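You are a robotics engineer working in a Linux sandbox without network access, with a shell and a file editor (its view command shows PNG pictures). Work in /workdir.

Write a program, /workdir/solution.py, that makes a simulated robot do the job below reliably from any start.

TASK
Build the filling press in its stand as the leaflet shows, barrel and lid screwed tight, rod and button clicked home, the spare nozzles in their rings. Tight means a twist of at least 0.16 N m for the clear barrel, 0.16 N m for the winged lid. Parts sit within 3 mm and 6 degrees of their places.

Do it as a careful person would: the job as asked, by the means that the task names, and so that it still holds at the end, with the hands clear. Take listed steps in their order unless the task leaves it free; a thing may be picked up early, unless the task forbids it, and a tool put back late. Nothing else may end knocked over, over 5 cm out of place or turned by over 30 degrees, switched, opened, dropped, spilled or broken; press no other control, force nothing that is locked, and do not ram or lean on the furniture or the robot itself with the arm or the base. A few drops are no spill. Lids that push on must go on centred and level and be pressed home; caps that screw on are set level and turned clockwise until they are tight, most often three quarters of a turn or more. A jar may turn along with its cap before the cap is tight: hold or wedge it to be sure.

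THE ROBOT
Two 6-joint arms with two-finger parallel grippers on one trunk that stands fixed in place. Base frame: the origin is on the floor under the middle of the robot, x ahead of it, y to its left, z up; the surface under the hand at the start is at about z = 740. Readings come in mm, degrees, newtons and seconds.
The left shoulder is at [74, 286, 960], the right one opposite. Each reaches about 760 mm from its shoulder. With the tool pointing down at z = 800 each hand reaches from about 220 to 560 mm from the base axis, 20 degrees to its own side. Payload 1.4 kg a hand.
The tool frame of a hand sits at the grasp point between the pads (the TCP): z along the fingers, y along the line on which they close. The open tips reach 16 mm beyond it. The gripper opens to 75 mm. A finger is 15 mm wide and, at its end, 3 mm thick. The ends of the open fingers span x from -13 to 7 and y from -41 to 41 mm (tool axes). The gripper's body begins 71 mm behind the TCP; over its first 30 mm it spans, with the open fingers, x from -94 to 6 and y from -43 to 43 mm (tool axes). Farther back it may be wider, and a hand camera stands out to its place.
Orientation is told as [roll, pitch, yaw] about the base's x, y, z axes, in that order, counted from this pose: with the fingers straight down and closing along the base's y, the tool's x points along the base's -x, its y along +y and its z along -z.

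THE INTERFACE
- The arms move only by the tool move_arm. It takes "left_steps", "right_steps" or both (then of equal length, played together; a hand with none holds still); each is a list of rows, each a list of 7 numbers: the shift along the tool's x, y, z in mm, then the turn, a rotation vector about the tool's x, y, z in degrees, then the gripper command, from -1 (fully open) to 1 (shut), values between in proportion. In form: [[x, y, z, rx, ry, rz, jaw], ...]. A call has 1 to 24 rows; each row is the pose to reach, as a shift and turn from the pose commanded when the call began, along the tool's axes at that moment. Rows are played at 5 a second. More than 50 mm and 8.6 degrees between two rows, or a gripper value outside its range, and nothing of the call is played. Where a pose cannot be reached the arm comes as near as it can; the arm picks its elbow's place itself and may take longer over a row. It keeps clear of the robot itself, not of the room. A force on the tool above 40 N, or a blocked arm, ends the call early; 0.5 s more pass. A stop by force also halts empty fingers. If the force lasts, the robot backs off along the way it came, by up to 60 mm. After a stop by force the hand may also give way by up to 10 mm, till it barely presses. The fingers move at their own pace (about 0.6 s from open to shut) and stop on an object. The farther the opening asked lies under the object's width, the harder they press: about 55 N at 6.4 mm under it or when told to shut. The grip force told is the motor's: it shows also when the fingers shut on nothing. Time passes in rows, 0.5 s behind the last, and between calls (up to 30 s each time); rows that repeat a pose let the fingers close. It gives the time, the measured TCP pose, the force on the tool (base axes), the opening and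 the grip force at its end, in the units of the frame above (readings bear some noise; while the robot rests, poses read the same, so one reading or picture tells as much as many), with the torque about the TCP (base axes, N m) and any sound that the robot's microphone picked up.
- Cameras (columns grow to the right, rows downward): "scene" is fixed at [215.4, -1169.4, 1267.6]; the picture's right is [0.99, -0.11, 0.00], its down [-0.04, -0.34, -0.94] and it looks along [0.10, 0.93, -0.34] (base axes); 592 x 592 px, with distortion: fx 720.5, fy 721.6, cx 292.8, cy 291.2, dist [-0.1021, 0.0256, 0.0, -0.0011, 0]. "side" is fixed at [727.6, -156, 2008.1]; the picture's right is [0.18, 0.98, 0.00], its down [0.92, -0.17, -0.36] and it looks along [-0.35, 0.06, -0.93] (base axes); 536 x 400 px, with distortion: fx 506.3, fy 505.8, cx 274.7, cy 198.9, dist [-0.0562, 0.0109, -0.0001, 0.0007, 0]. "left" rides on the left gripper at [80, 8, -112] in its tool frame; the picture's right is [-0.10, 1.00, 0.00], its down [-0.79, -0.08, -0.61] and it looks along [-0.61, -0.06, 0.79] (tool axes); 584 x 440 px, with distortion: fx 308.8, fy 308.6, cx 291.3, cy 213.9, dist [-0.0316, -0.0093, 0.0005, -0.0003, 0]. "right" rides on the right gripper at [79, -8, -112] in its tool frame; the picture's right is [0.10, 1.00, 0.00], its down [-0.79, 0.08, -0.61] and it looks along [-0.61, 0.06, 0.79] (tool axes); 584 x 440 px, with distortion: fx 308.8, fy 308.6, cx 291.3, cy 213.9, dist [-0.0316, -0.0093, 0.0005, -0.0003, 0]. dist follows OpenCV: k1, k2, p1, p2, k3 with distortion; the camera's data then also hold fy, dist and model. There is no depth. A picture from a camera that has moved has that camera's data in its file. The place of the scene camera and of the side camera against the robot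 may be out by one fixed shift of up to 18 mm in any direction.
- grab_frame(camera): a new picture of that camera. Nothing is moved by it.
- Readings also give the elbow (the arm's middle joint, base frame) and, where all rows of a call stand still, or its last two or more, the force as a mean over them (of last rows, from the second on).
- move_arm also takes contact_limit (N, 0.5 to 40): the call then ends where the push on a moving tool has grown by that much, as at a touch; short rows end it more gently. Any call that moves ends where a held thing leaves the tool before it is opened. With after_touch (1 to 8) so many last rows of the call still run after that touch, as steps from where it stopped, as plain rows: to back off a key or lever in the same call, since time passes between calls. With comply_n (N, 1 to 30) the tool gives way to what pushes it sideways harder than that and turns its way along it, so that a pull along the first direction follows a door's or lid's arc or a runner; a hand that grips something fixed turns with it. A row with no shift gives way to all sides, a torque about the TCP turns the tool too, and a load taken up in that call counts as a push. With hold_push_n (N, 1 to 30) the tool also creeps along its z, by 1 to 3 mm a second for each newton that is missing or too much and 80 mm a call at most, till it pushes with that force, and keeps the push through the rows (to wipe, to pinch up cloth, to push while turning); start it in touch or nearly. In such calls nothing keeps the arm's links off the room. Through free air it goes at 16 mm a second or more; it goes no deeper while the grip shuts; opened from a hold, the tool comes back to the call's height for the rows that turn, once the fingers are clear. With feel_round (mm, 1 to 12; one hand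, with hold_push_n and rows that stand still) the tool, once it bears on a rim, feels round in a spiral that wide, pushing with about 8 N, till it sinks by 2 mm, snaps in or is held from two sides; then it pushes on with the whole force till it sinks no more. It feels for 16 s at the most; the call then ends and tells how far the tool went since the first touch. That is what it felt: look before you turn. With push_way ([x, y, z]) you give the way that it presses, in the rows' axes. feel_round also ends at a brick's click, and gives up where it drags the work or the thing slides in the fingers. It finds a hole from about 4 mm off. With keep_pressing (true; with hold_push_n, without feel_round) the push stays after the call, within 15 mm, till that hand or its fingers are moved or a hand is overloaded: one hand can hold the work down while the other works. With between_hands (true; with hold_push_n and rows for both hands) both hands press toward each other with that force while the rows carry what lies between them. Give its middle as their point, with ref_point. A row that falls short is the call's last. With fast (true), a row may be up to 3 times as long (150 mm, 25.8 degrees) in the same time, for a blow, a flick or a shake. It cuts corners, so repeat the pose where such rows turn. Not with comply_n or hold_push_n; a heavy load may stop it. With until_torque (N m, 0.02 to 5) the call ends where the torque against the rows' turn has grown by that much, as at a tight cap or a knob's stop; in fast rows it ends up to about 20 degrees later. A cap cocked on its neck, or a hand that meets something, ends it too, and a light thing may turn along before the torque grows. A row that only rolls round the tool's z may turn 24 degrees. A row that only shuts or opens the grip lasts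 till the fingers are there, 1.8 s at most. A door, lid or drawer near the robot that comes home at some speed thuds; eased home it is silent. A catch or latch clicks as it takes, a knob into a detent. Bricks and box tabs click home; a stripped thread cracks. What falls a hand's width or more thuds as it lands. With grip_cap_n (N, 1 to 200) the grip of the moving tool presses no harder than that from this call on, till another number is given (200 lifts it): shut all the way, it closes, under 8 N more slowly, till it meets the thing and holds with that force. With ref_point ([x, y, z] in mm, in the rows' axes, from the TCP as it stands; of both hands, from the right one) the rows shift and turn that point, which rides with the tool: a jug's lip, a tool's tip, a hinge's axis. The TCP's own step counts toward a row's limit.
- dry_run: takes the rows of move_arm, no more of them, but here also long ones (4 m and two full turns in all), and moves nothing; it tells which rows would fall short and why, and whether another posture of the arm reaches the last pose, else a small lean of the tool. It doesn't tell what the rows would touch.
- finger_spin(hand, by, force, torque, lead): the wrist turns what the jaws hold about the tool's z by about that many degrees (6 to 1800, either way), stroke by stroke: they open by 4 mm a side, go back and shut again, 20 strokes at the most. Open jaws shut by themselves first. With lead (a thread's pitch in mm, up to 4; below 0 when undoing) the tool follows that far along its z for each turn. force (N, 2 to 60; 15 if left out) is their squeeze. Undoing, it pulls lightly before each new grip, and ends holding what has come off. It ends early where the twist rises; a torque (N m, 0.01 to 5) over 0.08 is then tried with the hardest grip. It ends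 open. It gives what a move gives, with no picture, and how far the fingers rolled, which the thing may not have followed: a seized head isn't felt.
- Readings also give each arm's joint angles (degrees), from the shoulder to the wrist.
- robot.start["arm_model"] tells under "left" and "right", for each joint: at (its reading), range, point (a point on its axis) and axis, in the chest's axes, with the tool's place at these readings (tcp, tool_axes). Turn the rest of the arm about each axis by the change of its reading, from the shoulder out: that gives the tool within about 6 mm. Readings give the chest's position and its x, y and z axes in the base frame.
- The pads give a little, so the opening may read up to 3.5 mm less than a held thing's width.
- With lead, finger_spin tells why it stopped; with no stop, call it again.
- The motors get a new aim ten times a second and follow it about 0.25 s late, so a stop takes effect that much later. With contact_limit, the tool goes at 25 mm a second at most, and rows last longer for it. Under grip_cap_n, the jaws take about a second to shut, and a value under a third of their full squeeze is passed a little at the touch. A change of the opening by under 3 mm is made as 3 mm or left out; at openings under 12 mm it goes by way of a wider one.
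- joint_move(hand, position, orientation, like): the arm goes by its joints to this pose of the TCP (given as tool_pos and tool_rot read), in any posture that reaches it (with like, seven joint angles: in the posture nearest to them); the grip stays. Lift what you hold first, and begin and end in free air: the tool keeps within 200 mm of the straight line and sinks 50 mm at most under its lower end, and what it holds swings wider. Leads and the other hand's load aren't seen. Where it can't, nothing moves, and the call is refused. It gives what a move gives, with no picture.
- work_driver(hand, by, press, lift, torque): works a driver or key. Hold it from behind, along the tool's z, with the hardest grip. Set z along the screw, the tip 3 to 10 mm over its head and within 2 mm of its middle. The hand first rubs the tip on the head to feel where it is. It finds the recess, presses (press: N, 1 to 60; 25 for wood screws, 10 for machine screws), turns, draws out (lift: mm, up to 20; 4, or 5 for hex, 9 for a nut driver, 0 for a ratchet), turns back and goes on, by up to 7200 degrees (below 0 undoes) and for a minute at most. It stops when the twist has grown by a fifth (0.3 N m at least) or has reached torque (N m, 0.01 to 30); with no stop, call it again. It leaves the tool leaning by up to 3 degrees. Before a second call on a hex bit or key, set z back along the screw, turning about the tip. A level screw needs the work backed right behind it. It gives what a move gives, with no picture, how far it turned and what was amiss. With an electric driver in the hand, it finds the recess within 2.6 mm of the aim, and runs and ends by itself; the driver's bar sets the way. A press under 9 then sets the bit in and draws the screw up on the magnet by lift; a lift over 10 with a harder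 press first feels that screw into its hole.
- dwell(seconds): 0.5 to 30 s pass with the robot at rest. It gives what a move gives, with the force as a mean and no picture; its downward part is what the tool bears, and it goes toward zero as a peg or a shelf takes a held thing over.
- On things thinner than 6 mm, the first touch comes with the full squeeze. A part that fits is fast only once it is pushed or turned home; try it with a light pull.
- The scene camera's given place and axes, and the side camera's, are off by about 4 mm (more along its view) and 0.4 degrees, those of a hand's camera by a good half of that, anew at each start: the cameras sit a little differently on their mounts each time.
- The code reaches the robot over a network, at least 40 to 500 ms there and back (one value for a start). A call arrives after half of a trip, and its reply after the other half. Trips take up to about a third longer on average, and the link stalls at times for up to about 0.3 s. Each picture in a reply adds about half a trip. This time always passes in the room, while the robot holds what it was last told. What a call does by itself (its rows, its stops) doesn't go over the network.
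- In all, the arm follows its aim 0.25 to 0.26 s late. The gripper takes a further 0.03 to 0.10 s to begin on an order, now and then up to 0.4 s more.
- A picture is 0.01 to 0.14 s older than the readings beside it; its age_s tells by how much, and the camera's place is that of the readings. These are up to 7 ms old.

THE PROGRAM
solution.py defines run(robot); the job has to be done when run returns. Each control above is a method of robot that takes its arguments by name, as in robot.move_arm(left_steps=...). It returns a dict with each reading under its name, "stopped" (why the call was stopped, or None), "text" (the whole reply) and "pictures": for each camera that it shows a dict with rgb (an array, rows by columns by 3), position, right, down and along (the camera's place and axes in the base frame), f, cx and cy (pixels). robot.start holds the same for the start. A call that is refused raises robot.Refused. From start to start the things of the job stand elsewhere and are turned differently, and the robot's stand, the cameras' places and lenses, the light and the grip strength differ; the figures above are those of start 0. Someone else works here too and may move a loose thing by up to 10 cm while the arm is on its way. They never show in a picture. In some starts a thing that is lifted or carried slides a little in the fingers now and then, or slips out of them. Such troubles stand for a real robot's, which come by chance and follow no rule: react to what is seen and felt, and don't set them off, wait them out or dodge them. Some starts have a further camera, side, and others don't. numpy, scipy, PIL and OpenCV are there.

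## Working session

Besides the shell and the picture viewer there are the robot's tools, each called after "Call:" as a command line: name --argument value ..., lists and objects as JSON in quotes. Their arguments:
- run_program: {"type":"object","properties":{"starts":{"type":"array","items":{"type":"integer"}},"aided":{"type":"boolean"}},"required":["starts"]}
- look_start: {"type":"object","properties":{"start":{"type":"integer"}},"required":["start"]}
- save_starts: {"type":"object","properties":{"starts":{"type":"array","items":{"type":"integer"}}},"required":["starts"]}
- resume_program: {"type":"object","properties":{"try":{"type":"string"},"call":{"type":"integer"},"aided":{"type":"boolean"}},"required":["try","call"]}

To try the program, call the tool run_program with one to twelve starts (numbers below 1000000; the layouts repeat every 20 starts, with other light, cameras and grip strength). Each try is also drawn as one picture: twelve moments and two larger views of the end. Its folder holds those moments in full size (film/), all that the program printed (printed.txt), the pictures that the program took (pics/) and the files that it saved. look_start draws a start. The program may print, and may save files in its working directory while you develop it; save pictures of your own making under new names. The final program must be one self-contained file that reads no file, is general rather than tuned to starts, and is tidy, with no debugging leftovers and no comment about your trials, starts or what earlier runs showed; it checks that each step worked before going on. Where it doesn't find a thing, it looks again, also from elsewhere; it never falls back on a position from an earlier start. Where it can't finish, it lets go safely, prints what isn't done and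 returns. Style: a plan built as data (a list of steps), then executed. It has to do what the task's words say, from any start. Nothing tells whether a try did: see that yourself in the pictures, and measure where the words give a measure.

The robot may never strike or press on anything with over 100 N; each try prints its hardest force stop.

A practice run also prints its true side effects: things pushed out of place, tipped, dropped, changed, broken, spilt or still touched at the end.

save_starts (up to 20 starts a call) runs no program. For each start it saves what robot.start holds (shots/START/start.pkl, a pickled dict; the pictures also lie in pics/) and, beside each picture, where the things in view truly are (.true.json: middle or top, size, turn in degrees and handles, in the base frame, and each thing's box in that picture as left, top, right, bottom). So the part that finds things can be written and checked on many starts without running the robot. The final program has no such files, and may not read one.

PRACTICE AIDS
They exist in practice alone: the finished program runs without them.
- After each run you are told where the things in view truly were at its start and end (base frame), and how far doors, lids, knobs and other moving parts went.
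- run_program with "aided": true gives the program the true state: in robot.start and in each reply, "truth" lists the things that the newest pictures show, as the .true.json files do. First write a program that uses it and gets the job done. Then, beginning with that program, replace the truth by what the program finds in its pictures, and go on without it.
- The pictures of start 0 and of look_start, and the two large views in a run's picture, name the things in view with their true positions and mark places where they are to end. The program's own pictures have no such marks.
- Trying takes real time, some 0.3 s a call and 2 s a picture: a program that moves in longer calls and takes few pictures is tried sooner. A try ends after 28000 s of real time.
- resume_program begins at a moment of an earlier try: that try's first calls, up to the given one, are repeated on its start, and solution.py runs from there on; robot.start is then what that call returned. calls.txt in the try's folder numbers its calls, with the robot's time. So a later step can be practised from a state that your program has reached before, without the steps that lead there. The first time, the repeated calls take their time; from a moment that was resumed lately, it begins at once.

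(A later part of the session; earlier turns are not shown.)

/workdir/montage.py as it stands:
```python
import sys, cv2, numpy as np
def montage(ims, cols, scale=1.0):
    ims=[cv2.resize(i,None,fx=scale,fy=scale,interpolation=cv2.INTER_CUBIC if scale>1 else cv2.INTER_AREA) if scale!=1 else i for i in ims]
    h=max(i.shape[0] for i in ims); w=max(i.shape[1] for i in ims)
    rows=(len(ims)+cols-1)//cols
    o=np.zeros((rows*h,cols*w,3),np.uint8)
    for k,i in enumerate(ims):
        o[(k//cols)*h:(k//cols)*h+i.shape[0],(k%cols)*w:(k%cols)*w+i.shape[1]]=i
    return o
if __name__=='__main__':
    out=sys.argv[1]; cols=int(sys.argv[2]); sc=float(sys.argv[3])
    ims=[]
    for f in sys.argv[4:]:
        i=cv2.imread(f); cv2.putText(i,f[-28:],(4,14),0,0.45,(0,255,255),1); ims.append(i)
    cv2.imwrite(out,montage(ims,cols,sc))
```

View /workdir/v/a.png

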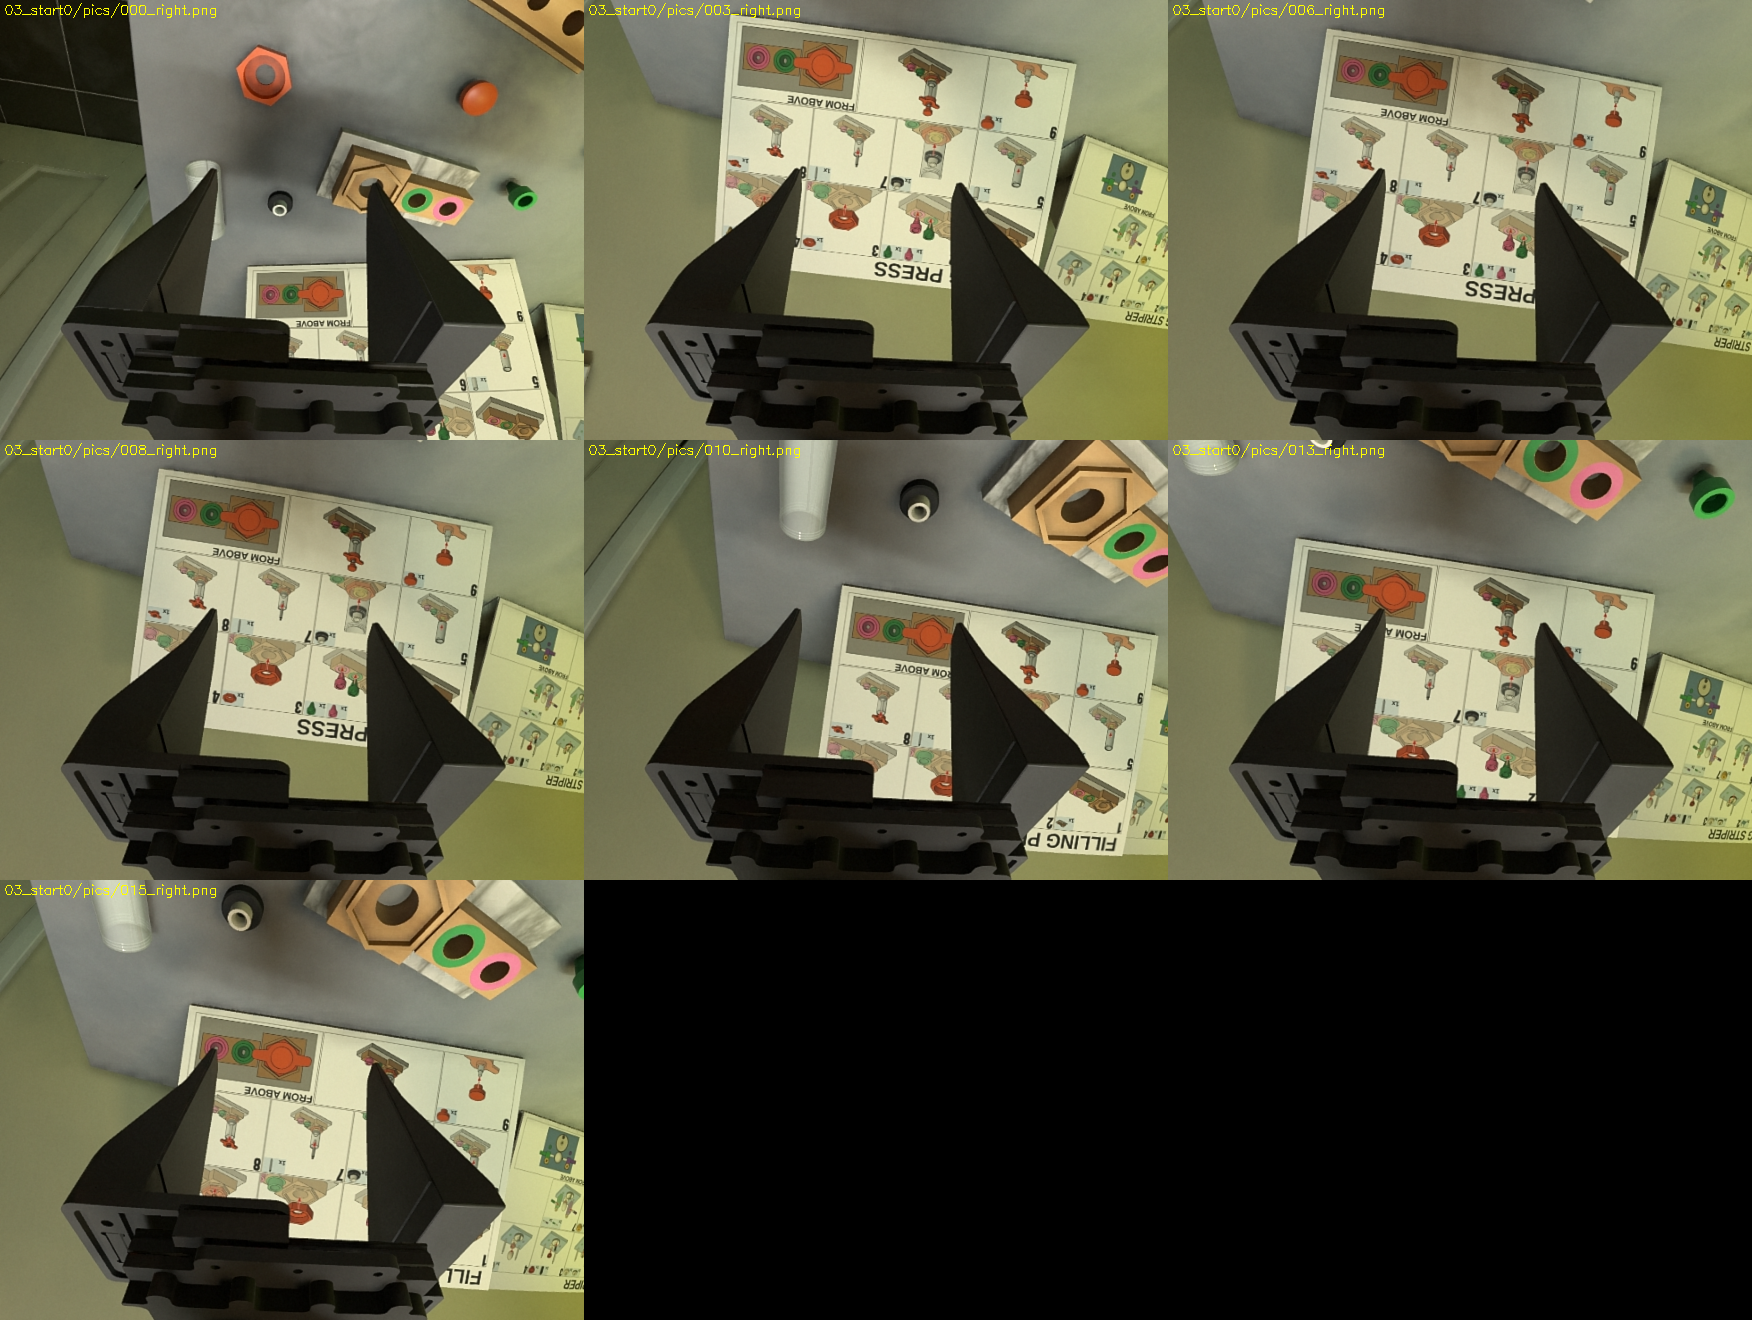

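View /workdir/runs/003_start0/film.png

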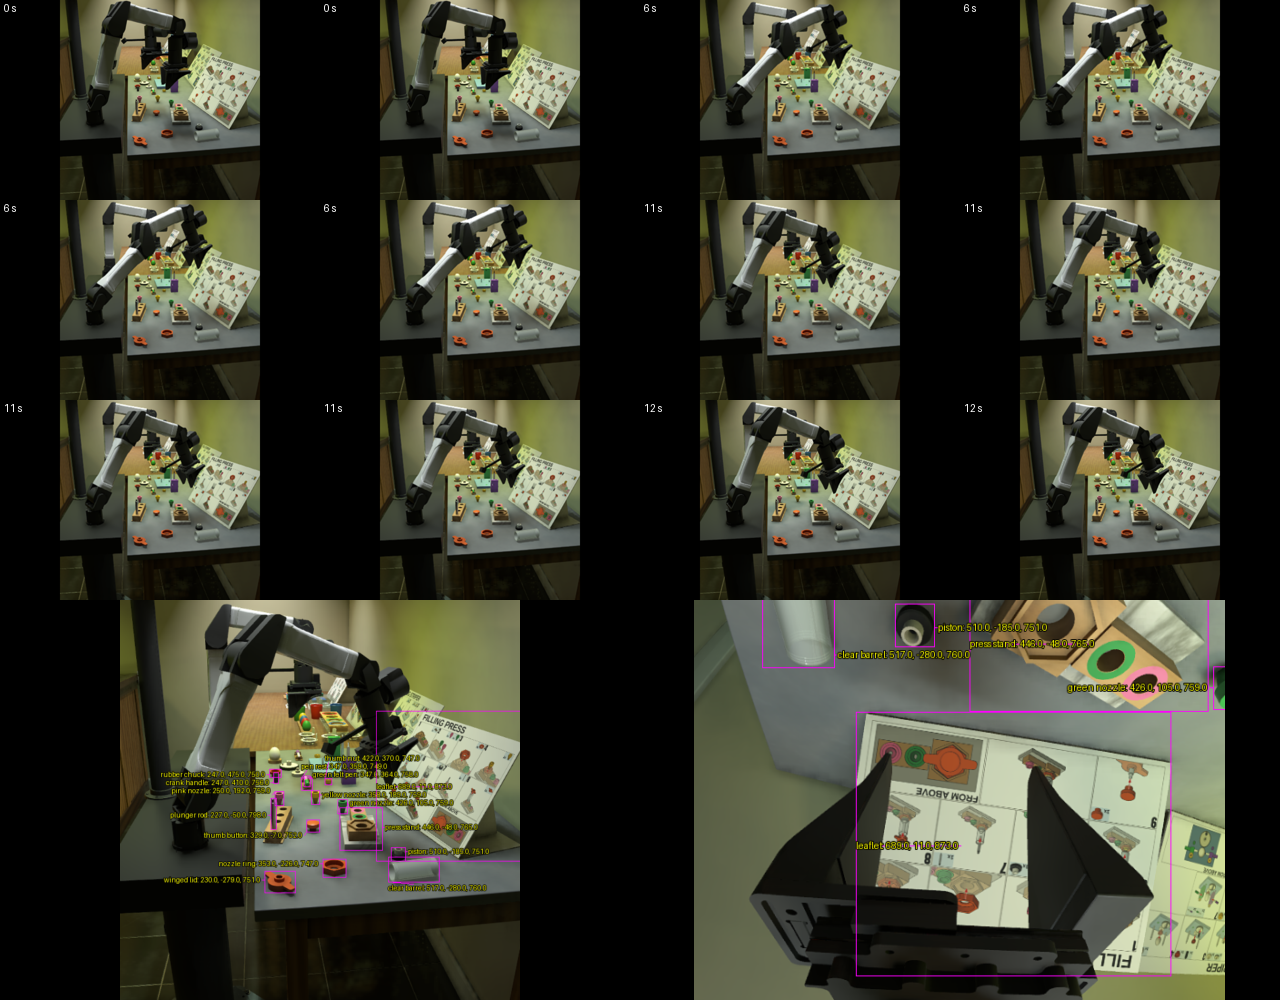

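```bash
cd /workdir; cat > kin.py <<'E'
import numpy as np, cv2, pickle
from scipy.spatial.transform import Rotation as Rot
R0=np.diag([-1.,1.,-1.])
def rpy2R(r): return Rot.from_euler('xyz',r,degrees=True).as_matrix()@R0
def R2rpy(R): return Rot.from_matrix(R@R0.T).as_euler('xyz',degrees=True)
def rx(a): c,s=np.cos(np.radians(a)),np.sin(np.radians(a)); return np.array([[1,0,0],[0,c,-s],[0,s,c]])
def ry(a): c,s=np.cos(np.radians(a)),np.sin(np.radians(a)); return np.array([[c,0,s],[0,1,0],[-s,0,c]])
def rz(a): c,s=np.cos(np.radians(a)),np.sin(np.radians(a)); return np.array([[c,-s,0],[s,c,0],[0,0,1]])
SG={'left':1,'right':-1}
LO=np.array([-148,-88,2,-88,2,-118.]); HI=np.array([173,118,175,88,178,118.])
def fk(side,q,pts=False):
    s=SG[side]
    R=rz(-s*q[0]); p=np.array([60,300*s,960.])+R@[20,0,0]; P=[p]
    R=R@ry(q[1]); p=p+R@[0,0,264]; P.append(p)
    R=R@ry(q[2]); p=p+R@[-60,0,245]; P.append(p)
    R=R@ry(q[3]); p=p+R@[0,0,74]; P.append(p)
    R=R@rx(-s*(q[4]-90))@rz(-s*q[5]); p=p+R@[44.2,0,166.3]; P.append(p)
    return (p,R,P) if pts else (p,R)
def ik(side,p,R):
    s=SG[side]
    w=np.asarray(p,float)-R@[44.2,0,166.3]-[60,300*s,960.]
    a=np.degrees(np.arctan2(w[1],w[0])); M=rz(-a)@R
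    # M = ry(t) rx(b) rz(c)
    b=np.degrees(np.arcsin(np.clip(-M[1,2],-1,1))); t=np.degrees(np.arctan2(M[0,2],M[2,2]))%360; c=np.degrees(np.arctan2(M[1,0],M[1,1]))
    r=np.hypot(w[0],w[1])-20-74*np.sin(np.radians(t)); z=w[2]-74*np.cos(np.radians(t))
    l1,l2=264,np.hypot(245,60); d=np.hypot(r,z)
    ce=(d*d-l1*l1-l2*l2)/(2*l1*l2)
    if abs(ce)>1: return None
    e=np.arccos(ce); q2=np.degrees(np.arctan2(r,z)-np.arctan2(l2*np.sin(e),l1+l2*np.cos(e)))
    q3=np.degrees(e+np.arctan2(60,245))
    return np.array([-s*a,q2,q3,t-q2-q3,90-s*b,-s*c])
def margin(q):
    if q is None: return -99
    lo=LO.copy(); lo[2]=22
    return min((q-lo).min(),(HI-q).min())
def q6(j): return np.array([j[0],j[1],j[3],j[4],j[5],j[6]],float)
def q7(q): return [float(v) for v in (q[0],q[1],0,q[2],q[3],q[4],q[5])]
def toolR(head,tilt): return rz(head)@ry(-tilt)@R0
E
python3 - <<'E'
from kin import *
import re
for s in range(0,20,3):
    st=pickle.load(open(f'shots/{s}/start.pkl','rb'))
    for side in SG:
        q=q6(st['arm_model'][side]['at']); p,R=fk(side,q)
        print(side,np.round(p-st[side+'_tool_pos'],1),np.round(R2rpy(R)-st[side+'_tool_rot'],2),np.round(ik(side,p,R)-q,3).max())
for side,j,pp,rr in [('right',[31.5, 32.9, 0.0, 54.5, 64.3, 100.4, 19.2],[479.6, -61.2, 1021.3],[0.3, -29.9, 9.6]),('left',[-6.3, 3.0, 0.0, 97.4, 79.9, 90.7, -6.3],[298.4, 332.8, 998.6],[0.6, 0.4, 0.0])]:
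    p,R=fk(side,q6(j)); print(p-pp,R2rpy(R)-rr)
# reach tables
for z in (752,800,850,900,950,1000):
    row=[]
    for tilt in (0,15,30,45,60,75,90):
        ok=[r for r in range(100,800,5) if margin(ik('right',[60+r,-300,z],toolR(0,tilt)))>2]
        row.append((tilt,(min(ok),max(ok)) if ok else None))
    print(z,row)
E
```

```text
left [-0.2  0.   0. ] [ 0.02 -0.01  0.01] 0.0
right [-0.1  0.2 -0. ] [ 0.05  0.04 -0.01] 0.0
left [-0.3 -0.1  0. ] [0.   0.   0.03] -0.0
right [0.  0.1 0. ] [-0.05 -0.05 -0.04] 0.0
left [-0.2  0.2 -0.1] [-0.01  0.06  0.04] 0.0
right [-0.1  0.  -0.1] [-0.03  0.04  0.03] 0.0
left [-0.3  0.1 -0.1] [0.03 0.02 0.04] -0.0
right [-0.2  0.1  0.1] [0.02 0.02 0.02] 0.0
left [-0.4  0.3  0. ] [-0.05 -0.03  0.02] -0.0
right [-0.1  0.  -0.1] [-0.04  0.04  0.03] 0.0
left [-0.3 -0.   0.1] [-0.03 -0.02  0.05] 0.0
right [-0.1  0.1  0. ] [-0.04  0.06  0.05] -0.0
left [-0.5  0.1 -0.1] [0.05 0.03 0.02] 0.0
right [-0.1 -0.  -0.2] [-0.01  0.03  0.01] -0.0
[ 0.05162957 -0.07779218  0.13912012] [ 0.08437116 -0.09925636 -0.03170097]
[-0.17457589  0.42372416 -0.16971357] [ 0.06285466 -0.02499934  0.0003366 ]
752 [(0, (100, 485)), (15, (130, 550)), (30, (195, 615)), (45, (255, 670)), (60, (330, 715)), (75, (475, 740)), (90, (590, 745))]
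800 [(0, (100, 480)), (15, (100, 545)), (30, (165, 610)), (45, (245, 670)), (60, (300, 720)), (75, (430, 750)), (90, (575, 760))]
850 [(0, (100, 470)), (15, (100, 535)), (30, (100, 600)), (45, (185, 660)), (60, (290, 715)), (75, (350, 750)), (90, (540, 770))]
900 [(0, (100, 445)), (15, (100, 515)), (30, (100, 585)), (45, (120, 650)), (60, (185, 710)), (75, (325, 750)), (90, (480, 770))]
950 [(0, (100, 410)), (15, (100, 495)), (30, (100, 565)), (45, (100, 635)), (60, (160, 695)), (75, (220, 745)), (90, (350, 770))]
1000 [(0, (110, 335)), (15, (100, 460)), (30, (100, 535)), (45, (100, 610)), (60, (125, 680)), (75, (200, 730)), (90, (305, 765))]
```

```bash
cd /workdir; cat > lib1.py <<'E'
LOG=[]
def jm(robot,side,p,R):
    q=ik(side,p,R)
    if margin(q)<1: print('unreach',side,p); return None
    try:
        o=robot.joint_move(hand=side,position=[float(v) for v in p],orientation=[float(v) for v in R2rpy(R)],like=q7(q))
    except robot.Refused as e:
        print('refused',e); return None
    if o['stopped']: print('stopped',o['stopped'])
    return o
def snap(robot,cam,tag=''):
    g=robot.grab_frame(camera=cam)
    LOG.append((tag,cam,g)); return g
def save(name='log.pkl'):
    pickle.dump(LOG,open(name,'wb'))
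E
cat kin.py lib1.py > solution.py; cat >> solution.py <<'E'
import os,sys
def run(robot):
    print(os.getcwd(), os.listdir('.'), sys.version, os.path.exists('/workdir/kin.py'))
    jm(robot,'left',[300,330,1000],toolR(0,0))
    u=np.array([np.cos(np.radians(14)),np.sin(np.radians(14)),0]); v=np.array([-u[1],u[0],0])
    b=np.array([595.4,-12.3,740]); n=-0.89*u+np.array([0,0,0.45])
    for side,ys in (('right',(-150,-50)),('left',(50,150))):
        for y in ys:
            for h in (70,140,220):
                p=b+y*v+h*(u/1.96+np.array([0,0,1]))+n*50
                o=jm(robot,side,p,toolR(14,35))
                if o: 
                    print(np.round(p),o[side+'_tool_pos'],o[side+'_tool_rot'])
                    g=snap(robot,side)
        jm(robot,side,[300,330*SG[side],1000],toolR(0,0))
    print(g.keys(),g['text'])
    save()
E
```

```text
(no output)
```

Call:
run_program --starts '[0]' --aided true

```text
start 0: the program ran to its end; ended at 11 s after 13 calls; force stops 0; side effects: none; picture: runs/004_start0/film.png
truly, at the start (base frame, mm): press stand middle [446.0, -48.0, 765.0], turned 84.0 degrees; nozzle ring middle [353.0, -226.0, 747.0], turned -128.0 degrees; pink nozzle middle [250.0, 192.0, 759.0], turned -4.0 degrees; yellow nozzle middle [358.0, 189.0, 759.0], turned 24.0 degrees; green nozzle middle [426.0, 105.0, 759.0], turned -93.0 degrees; piston middle [510.0, -185.0, 751.0], turned -85.0 degrees; clear barrel middle [517.0, -280.0, 760.0], turned -174.0 degrees; plunger rod middle [227.0, -50.0, 798.0], turned -103.0 degrees; winged lid middle [230.0, -279.0, 751.0], turned 124.0 degrees; thumb button middle [329.0, -7.0, 752.0], turned 128.0 degrees; drying block middle [242.0, 14.0, 756.0], turned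 -103.0 degrees; green felt pen middle [347.0, 364.0, 758.0], turned -90.0 degrees; leaflet middle [689.0, 11.0, 873.0], turned -76.0 degrees; pen rest middle [347.0, 359.0, 749.0], turned -90.0 degrees; thumb nut middle [422.0, 370.0, 747.0], turned -90.0 degrees; crank handle middle [247.0, 410.0, 756.0], turned -90.0 degrees
truly, at the end (base frame, mm): press stand middle [446.0, -48.0, 765.0], turned 84.0 degrees; nozzle ring middle [353.0, -226.0, 747.0], turned -128.0 degrees; pink nozzle middle [250.0, 192.0, 759.0], turned -4.0 degrees; yellow nozzle middle [358.0, 189.0, 759.0], turned 24.0 degrees; green nozzle middle [426.0, 105.0, 759.0], turned -93.0 degrees; piston middle [510.0, -185.0, 751.0], turned -85.0 degrees; clear barrel middle [517.0, -280.0, 760.0], turned -174.0 degrees; plunger rod middle [227.0, -50.0, 798.0], turned -103.0 degrees; winged lid middle [230.0, -279.0, 751.0], turned 124.0 degrees; thumb button middle [329.0, -7.0, 752.0], turned 128.0 degrees; green felt pen middle [347.0, 364.0, 758.0], turned -90.0 degrees; crank handle middle [247.0, 410.0, 756.0], turned -90.0 degrees; pen rest middle [347.0, 359.0, 749.0], turned -90.0 degrees; thumb nut middle [422.0, 370.0, 747.0], turned -90.0 degrees; rubber chuck middle [247.0, 475.0, 750.0], turned -90.0 degrees; purple pen holder middle [490.0, 365.0, 782.0], turned -90.0 degrees
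/workdir/runs/004_start0 ['.link', 'solution.py', 'printed.txt', 'pics'] 3.13.15 (main, Aug  5 2026, 12:25:43) [GCC 15.3.0] True
[ 623. -160.  832.] [619.1, -159.5, 826.4] [0.2, -34.2, 14.1]
unreach right [ 657.81696211 -151.3297479   902.5       ]
unreach right [ 697.42086931 -141.45538481  982.5       ]
[599. -63. 832.] [597.8, -56.7, 836.9] [0.5, -35.7, 14.6]
unreach right [633.62477255 -54.30017527 902.5       ]
unreach right [673.22867975 -44.42581218 982.5       ]
[575.  34. 832.] [569.8, 29.1, 828.7] [0.3, -34.5, 13.0]
unreach left [609.43258299  42.72939736 902.5       ]
unreach left [649.03649019  52.60376045 982.5       ]
[551. 131. 832.] [551.6, 131.3, 830.7] [0.1, -35.1, 14.3]
[585. 140. 902.] [584.3, 140.1, 906.4] [-0.3, -35.5, 14.4]
unreach left [624.84430063 149.63333307 982.5       ]
dict_keys(['stopped', 'text', 'taken', 'truth', 'pictures']) taken
```

```bash
cd /workdir; ls runs/*/ | tail -12; python3 - <<'E'
import glob,cv2
from montage import *
d=sorted(glob.glob('runs/*_start0'))[-1]
fs=[f for f in sorted(glob.glob(d+'/pics/*.png')) if '000_' not in f]
ims=[cv2.rotate(cv2.imread(f)[:330],cv2.ROTATE_180) for f in fs]
cv2.imwrite('v/a.png',montage(ims,3))
E
```

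```text
pics
printed.txt
solution.py

runs/004_start0/:
calls.txt
film
film.png
log.pkl
pics
printed.txt
solution.py
```

View /workdir/v/a.png

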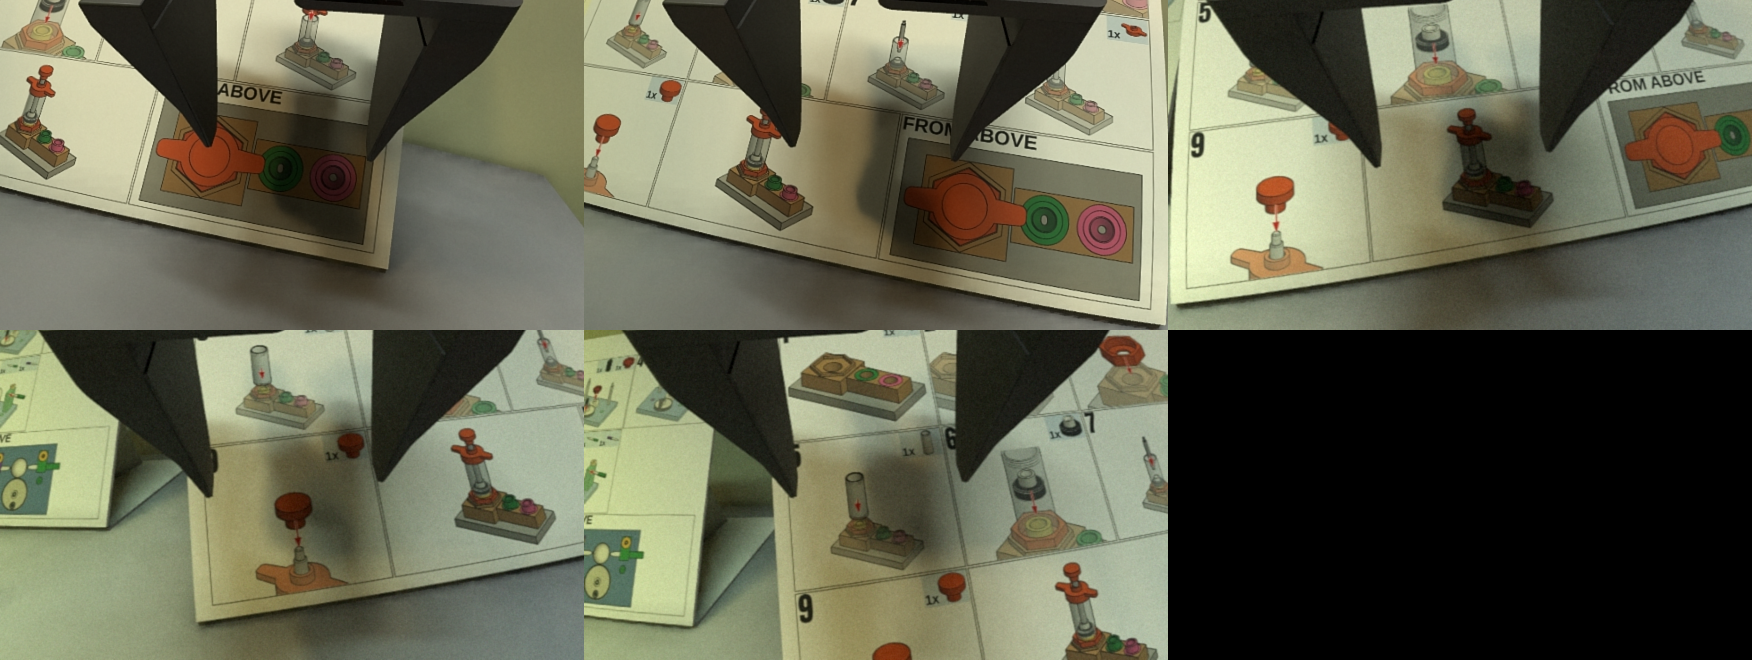

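```bash
cd /workdir; cat kin.py lib1.py > solution.py; cat >> solution.py <<'E'
def run(robot):
    jm(robot,'left',[300,330,1000],toolR(0,0))
    u=np.array([np.cos(np.radians(14)),np.sin(np.radians(14)),0]); v=np.array([-u[1],u[0],0])
    b=np.array([595.4,-12.3,740]); n=-0.89*u+np.array([0,0,0.45])
    for side,ys in (('right',(-150,-50,50,130)),):
        for y in ys:
            for h in (130,200,280):
                p=b+y*v+h*(u/1.96+np.array([0,0,1]))+n*45
                for t in (45,55,65,75):
                    if margin(ik(side,p,toolR(20,t)))>2: break
                o=jm(robot,side,p,toolR(20,t))
                if o: 
                    g=snap(robot,side)
        jm(robot,side,[300,330*SG[side],1000],toolR(0,0))
    save()
E
```

```text
(no output)
```

Call:
run_program --starts '[0]'

```text
start 0: the program ran to its end; ended at 15 s after 22 calls; force stops 0; side effects: none; picture: runs/005_start0/film.png
truly, at the start (base frame, mm): press stand middle [446.0, -48.0, 765.0], turned 84.0 degrees; nozzle ring middle [353.0, -226.0, 747.0], turned -128.0 degrees; pink nozzle middle [250.0, 192.0, 759.0], turned -4.0 degrees; yellow nozzle middle [358.0, 189.0, 759.0], turned 24.0 degrees; green nozzle middle [426.0, 105.0, 759.0], turned -93.0 degrees; piston middle [510.0, -185.0, 751.0], turned -85.0 degrees; clear barrel middle [517.0, -280.0, 760.0], turned -174.0 degrees; plunger rod middle [227.0, -50.0, 798.0], turned -103.0 degrees; winged lid middle [230.0, -279.0, 751.0], turned 124.0 degrees; thumb button middle [329.0, -7.0, 752.0], turned 128.0 degrees; drying block middle [242.0, 14.0, 756.0], turned -103.0 degrees; green felt pen middle [347.0, 364.0, 758.0], turned -90.0 degrees; leaflet middle [689.0, 11.0,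 873.0], turned -76.0 degrees; pen rest middle [347.0, 359.0, 749.0], turned -90.0 degrees; thumb nut middle [422.0, 370.0, 747.0], turned -90.0 degrees; crank handle middle [247.0, 410.0, 756.0], turned -90.0 degrees
truly, at the end (base frame, mm): press stand middle [446.0, -48.0, 765.0], turned 84.0 degrees; nozzle ring middle [353.0, -226.0, 747.0], turned -128.0 degrees; pink nozzle middle [250.0, 192.0, 759.0], turned -4.0 degrees; yellow nozzle middle [358.0, 189.0, 759.0], turned 24.0 degrees; green nozzle middle [426.0, 105.0, 759.0], turned -93.0 degrees; piston middle [510.0, -185.0, 751.0], turned -85.0 degrees; clear barrel middle [517.0, -280.0, 760.0], turned -174.0 degrees; plunger rod middle [227.0, -50.0, 798.0], turned -103.0 degrees; winged lid middle [230.0, -279.0, 751.0], turned 124.0 degrees; thumb button middle [329.0, -7.0, 752.0], turned 128.0 degrees; green felt pen middle [347.0, 364.0, 758.0], turned -90.0 degrees; crank handle middle [247.0, 410.0, 756.0], turned -90.0 degrees; pen rest middle [347.0, 359.0, 749.0], turned -90.0 degrees; thumb nut middle [422.0, 370.0, 747.0], turned -90.0 degrees; purple pen holder middle [490.0, 365.0, 782.0], turned -90.0 degrees; small wheel middle [327.0, 475.0, 754.0], turned -90.0 degrees
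unreach right [ 683.05723656   61.08608519 1040.25      ]
unreach right [ 663.70348492  138.7097433  1040.25      ]
```

```bash
cd /workdir; python3 - <<'E'
import glob,cv2
from montage import *
d=sorted(glob.glob('runs/*_start0'))[-1]
fs=[f for f in sorted(glob.glob(d+'/pics/*.png')) if '000_' not in f]
ims=[cv2.rotate(cv2.imread(f)[:330],cv2.ROTATE_180) for f in fs]
cv2.imwrite('v/a.png',montage(ims,3))
E
```

```text
(no output)
```

View /workdir/v/a.png

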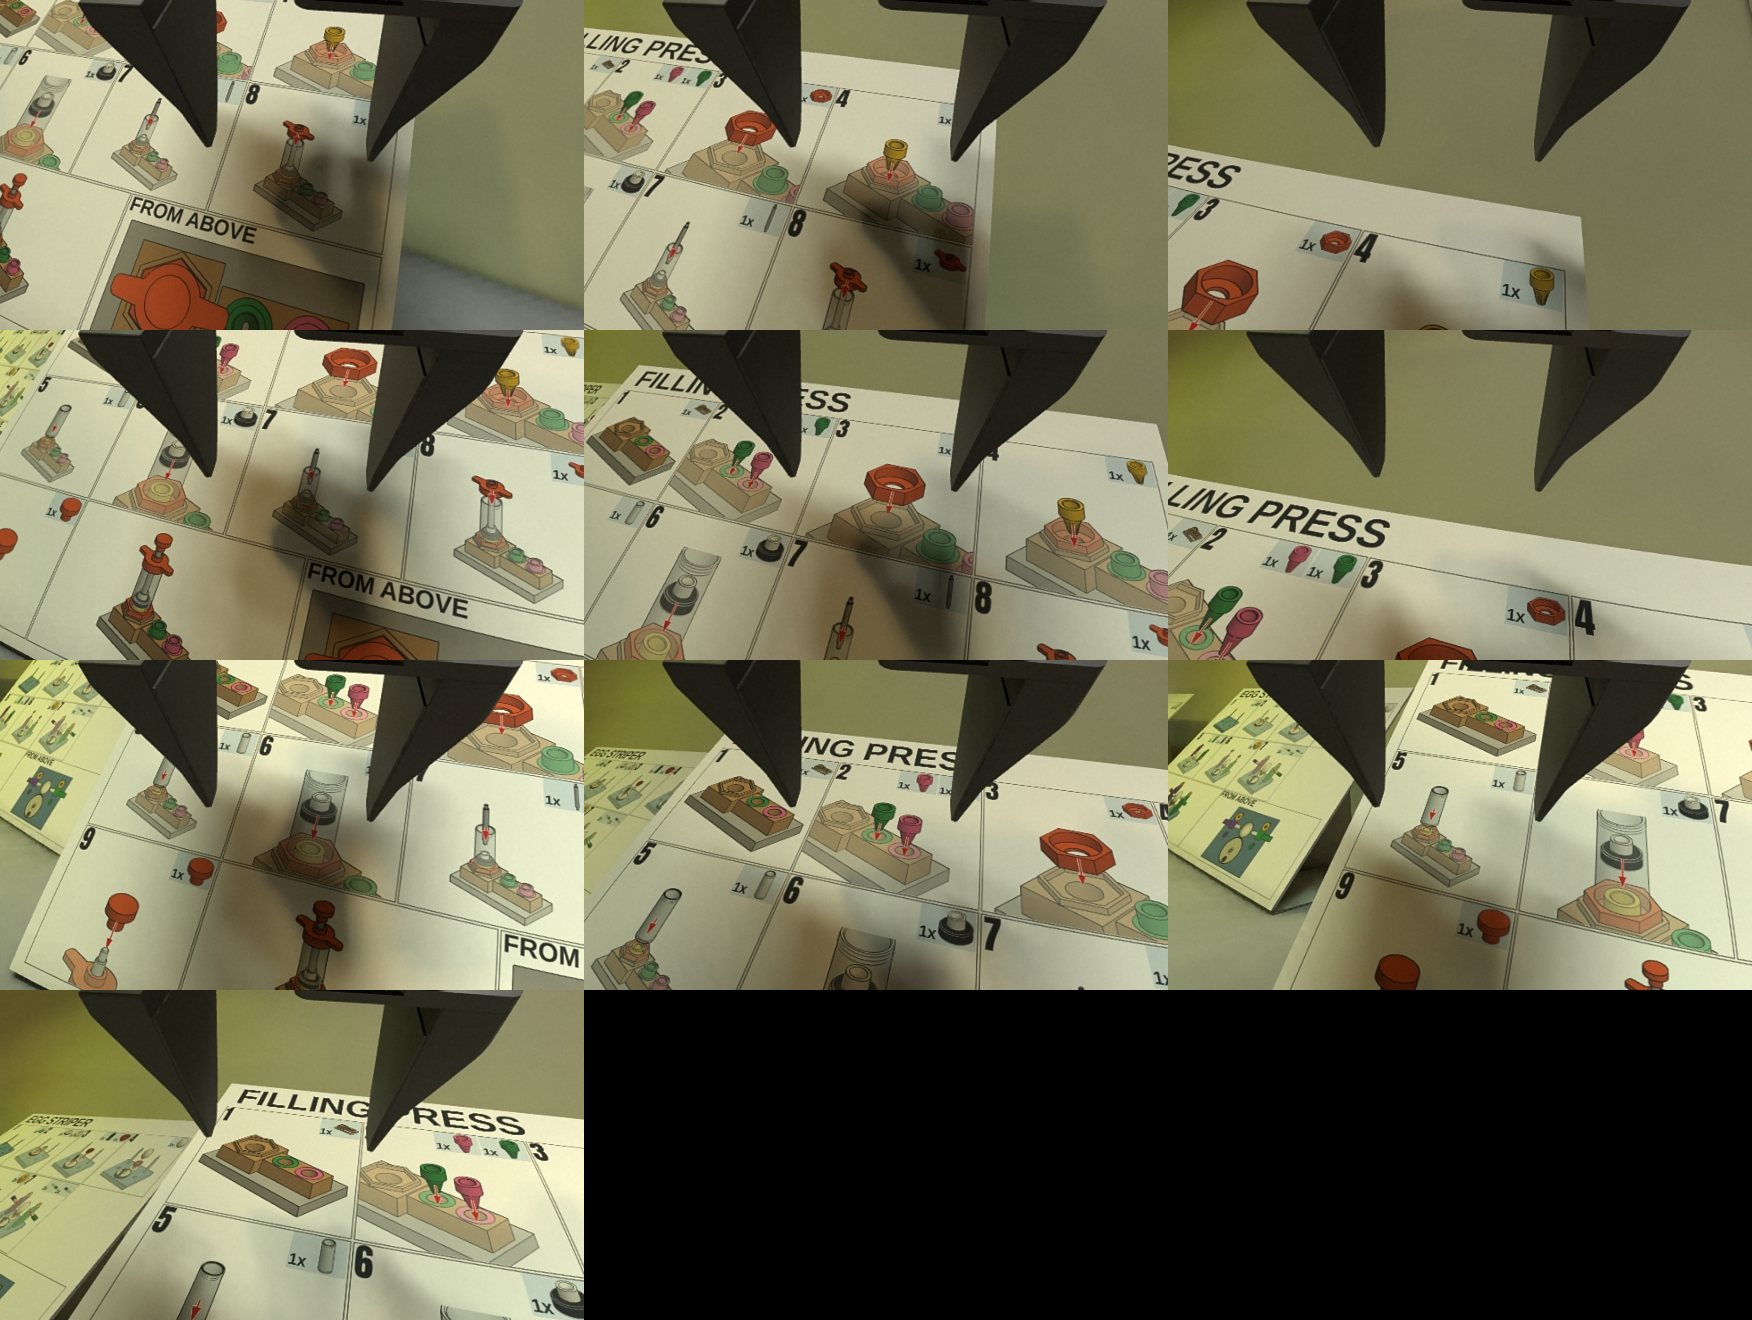

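```bash
cd /workdir; cat kin.py lib1.py > solution.py; cat >> solution.py <<'E'
def run(robot):
    rng=np.random.default_rng(1)
    T={t['name']:np.array(t['centre']) for t in robot.start['truth']}
    print(robot.start['truth'][0])
    jm(robot,'left',[300,330,1000],toolR(0,0))
    for side in ('right','left'):
        n=0
        while n<36:
            p=np.array([rng.uniform(300,560),SG[side]*rng.uniform(-90,300),rng.uniform(880,990)])
            a=np.degrees(np.arctan2(p[1]-300*SG[side],p[0]-60))
            R=rz(a+rng.uniform(-70,70))@ry(-rng.uniform(-15,40))@rx(rng.uniform(-15,15))@R0
            if margin(ik(side,p,R))<4: continue
            if (p+R@[80,0,-112])[2]<930: continue
            if p[0]>500 and p[2]<930: continue
            o=jm(robot,side,p,R)
            if o is None: continue
            o=robot.dwell(seconds=0.5)
            g=snap(robot,side,o); n+=1
        jm(robot,side,[300,330*SG[side],1000],toolR(0,0))
    save()
E
```

```text
(no output)
```

Call:
run_program --starts '[0,19]' --aided true

```text
start 0: the program ran to its end; ended at 186 s after 219 calls; force stops 0; side effects: none; picture: runs/006_start0/film.png
truly, at the start (base frame, mm): press stand middle [446.0, -48.0, 765.0], turned 84.0 degrees; nozzle ring middle [353.0, -226.0, 747.0], turned -128.0 degrees; pink nozzle middle [250.0, 192.0, 759.0], turned -4.0 degrees; yellow nozzle middle [358.0, 189.0, 759.0], turned 24.0 degrees; green nozzle middle [426.0, 105.0, 759.0], turned -93.0 degrees; piston middle [510.0, -185.0, 751.0], turned -85.0 degrees; clear barrel middle [517.0, -280.0, 760.0], turned -174.0 degrees; plunger rod middle [227.0, -50.0, 798.0], turned -103.0 degrees; winged lid middle [230.0, -279.0, 751.0], turned 124.0 degrees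; thumb button middle [329.0, -7.0, 752.0], turned 128.0 degrees; drying block middle [242.0, 14.0, 756.0], turned -103.0 degrees; green felt pen middle [347.0, 364.0, 758.0], turned -90.0 degrees; leaflet middle [689.0, 11.0, 873.0], turned -76.0 degrees; pen rest middle [347.0, 359.0, 749.0], turned -90.0 degrees; thumb nut middle [422.0, 370.0, 747.0], turned -90.0 degrees; crank handle middle [247.0, 410.0, 756.0], turned -90.0 degrees
truly, at the end (base frame, mm): press stand middle [446.0, -48.0, 765.0], turned 84.0 degrees; nozzle ring middle [353.0, -226.0, 747.0], turned -128.0 degrees; pink nozzle middle [250.0, 192.0, 759.0], turned -4.0 degrees; yellow nozzle middle [358.0, 189.0, 759.0], turned 24.0 degrees; green nozzle middle [426.0, 105.0, 759.0], turned -93.0 degrees; piston middle [510.0, -185.0, 751.0], turned -85.0 degrees; clear barrel middle [517.0, -280.0, 760.0], turned -174.0 degrees; plunger rod middle [227.0, -50.0, 798.0], turned -103.0 degrees; winged lid middle [230.0, -279.0, 751.0], turned 124.0 degrees; thumb button middle [329.0, -7.0, 752.0], turned 128.0 degrees; green felt pen middle [347.0, 364.0, 758.0], turned -90.0 degrees; crank handle middle [247.0, 410.0, 756.0], turned -90.0 degrees; pen rest middle [347.0, 359.0, 749.0], turned -90.0 degrees; thumb nut middle [422.0, 370.0, 747.0], turned -90.0 degrees; purple pen holder middle [490.0, 365.0, 782.0], turned -90.0 degrees; small wheel middle [327.0, 475.0, 754.0], turned -90.0 degrees
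{'name': 'press stand', 'centre': [446.0, -48.0, 765.0], 'size': [180.0, 90.0, 50.0], 'yaw': 84.0, 'tilt': 0, 'foot_top_z': [740.0, 790.0]}

start 19: the program ran to its end; ended at 172 s after 219 calls; force stops 0; side effects: none; picture: runs/006_start19/film.png
truly, at the start (base frame, mm): press stand middle [457.0, -29.0, 765.0], turned -95.0 degrees; nozzle ring middle [314.0, -94.0, 747.0], turned 59.0 degrees; pink nozzle middle [402.0, 99.0, 759.0], turned 136.0 degrees; yellow nozzle middle [430.0, 172.0, 759.0], turned -152.0 degrees; green nozzle middle [381.0, 244.0, 759.0], turned -154.0 degrees; piston middle [366.0, 32.0, 751.0], turned 170.0 degrees; clear barrel middle [415.0, -218.0, 760.0], turned 143.0 degrees; plunger rod middle [272.0, 49.0, 798.0], turned -90.0 degrees; winged lid middle [273.0, -243.0, 751.0], turned -19.0 degrees; thumb button middle [326.0, 255.0, 752.0], turned 93.0 degrees; drying block middle [272.0, 115.0, 756.0], turned -90.0 degrees; green felt pen middle [347.0, 414.0, 758.0], turned -90.0 degrees; pen rest middle [347.0, 409.0, 749.0], turned -90.0 degrees; thumb nut middle [422.0, 420.0, 747.0], turned -90.0 degrees; purple pen holder middle [490.0, 415.0, 782.0], turned -90.0 degrees; leaflet middle [690.0, -45.0, 873.0], turned -74.0 degrees
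truly, at the end (base frame, mm): press stand middle [457.0, -29.0, 765.0], turned -95.0 degrees; nozzle ring middle [314.0, -94.0, 747.0], turned 59.0 degrees; pink nozzle middle [402.0, 99.0, 759.0], turned 136.0 degrees; yellow nozzle middle [430.0, 172.0, 759.0], turned -152.0 degrees; green nozzle middle [381.0, 244.0, 759.0], turned -154.0 degrees; piston middle [366.0, 32.0, 751.0], turned 170.0 degrees; clear barrel middle [415.0, -218.0, 760.0], turned 143.0 degrees; plunger rod middle [272.0, 49.0, 798.0], turned -90.0 degrees; winged lid middle [273.0, -243.0, 751.0], turned -19.0 degrees; thumb button middle [326.0, 255.0, 752.0], turned 93.0 degrees; green felt pen middle [347.0, 414.0, 758.0], turned -90.0 degrees; pen rest middle [347.0, 409.0, 749.0], turned -90.0 degrees; crank handle middle [247.0, 460.0, 756.0], turned -90.0 degrees; thumb nut middle [422.0, 420.0, 747.0], turned -90.0 degrees; purple pen holder middle [490.0, 415.0, 782.0], turned -90.0 degrees; small wheel middle [327.0, 525.0, 754.0], turned -90.0 degrees
{'name': 'press stand', 'centre': [457.0, -29.0, 765.0], 'size': [180.0, 90.0, 50.0], 'yaw': -95.0, 'tilt': 0, 'foot_top_z': [740.0, 790.0]}
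```

```bash
cd /workdir; python3 - <<'E'
import glob,cv2,pickle
from montage import *
d=sorted(glob.glob('runs/*_start0'))[-1]
L=pickle.load(open(d+'/log.pkl','rb'))
ims=[]
for o,c,g in L[:12]:
    im=g['pictures'][c]['rgb'][:,:,::-1].copy()
    for t in g['truth']:
        b=t.get('box')
        if b: cv2.rectangle(im,b[:2],b[2:],(255,0,255),1)
    ims.append(im)
print(L[0][2]['truth'][:2])
cv2.imwrite('v/a.png',montage(ims,3))
E
```

```text
[{'name': 'press stand', 'centre': [446.0, -48.0, 765.0], 'size': [180.0, 90.0, 50.0], 'yaw': 84.0, 'tilt': 0, 'foot_top_z': [740.0, 790.0]}, {'name': 'nozzle ring', 'centre': [353.0, -226.0, 747.0], 'size': [50.0, 58.0, 15.0], 'yaw': -128.0, 'tilt': 0, 'foot_top_z': [740.0, 755.0]}]
```

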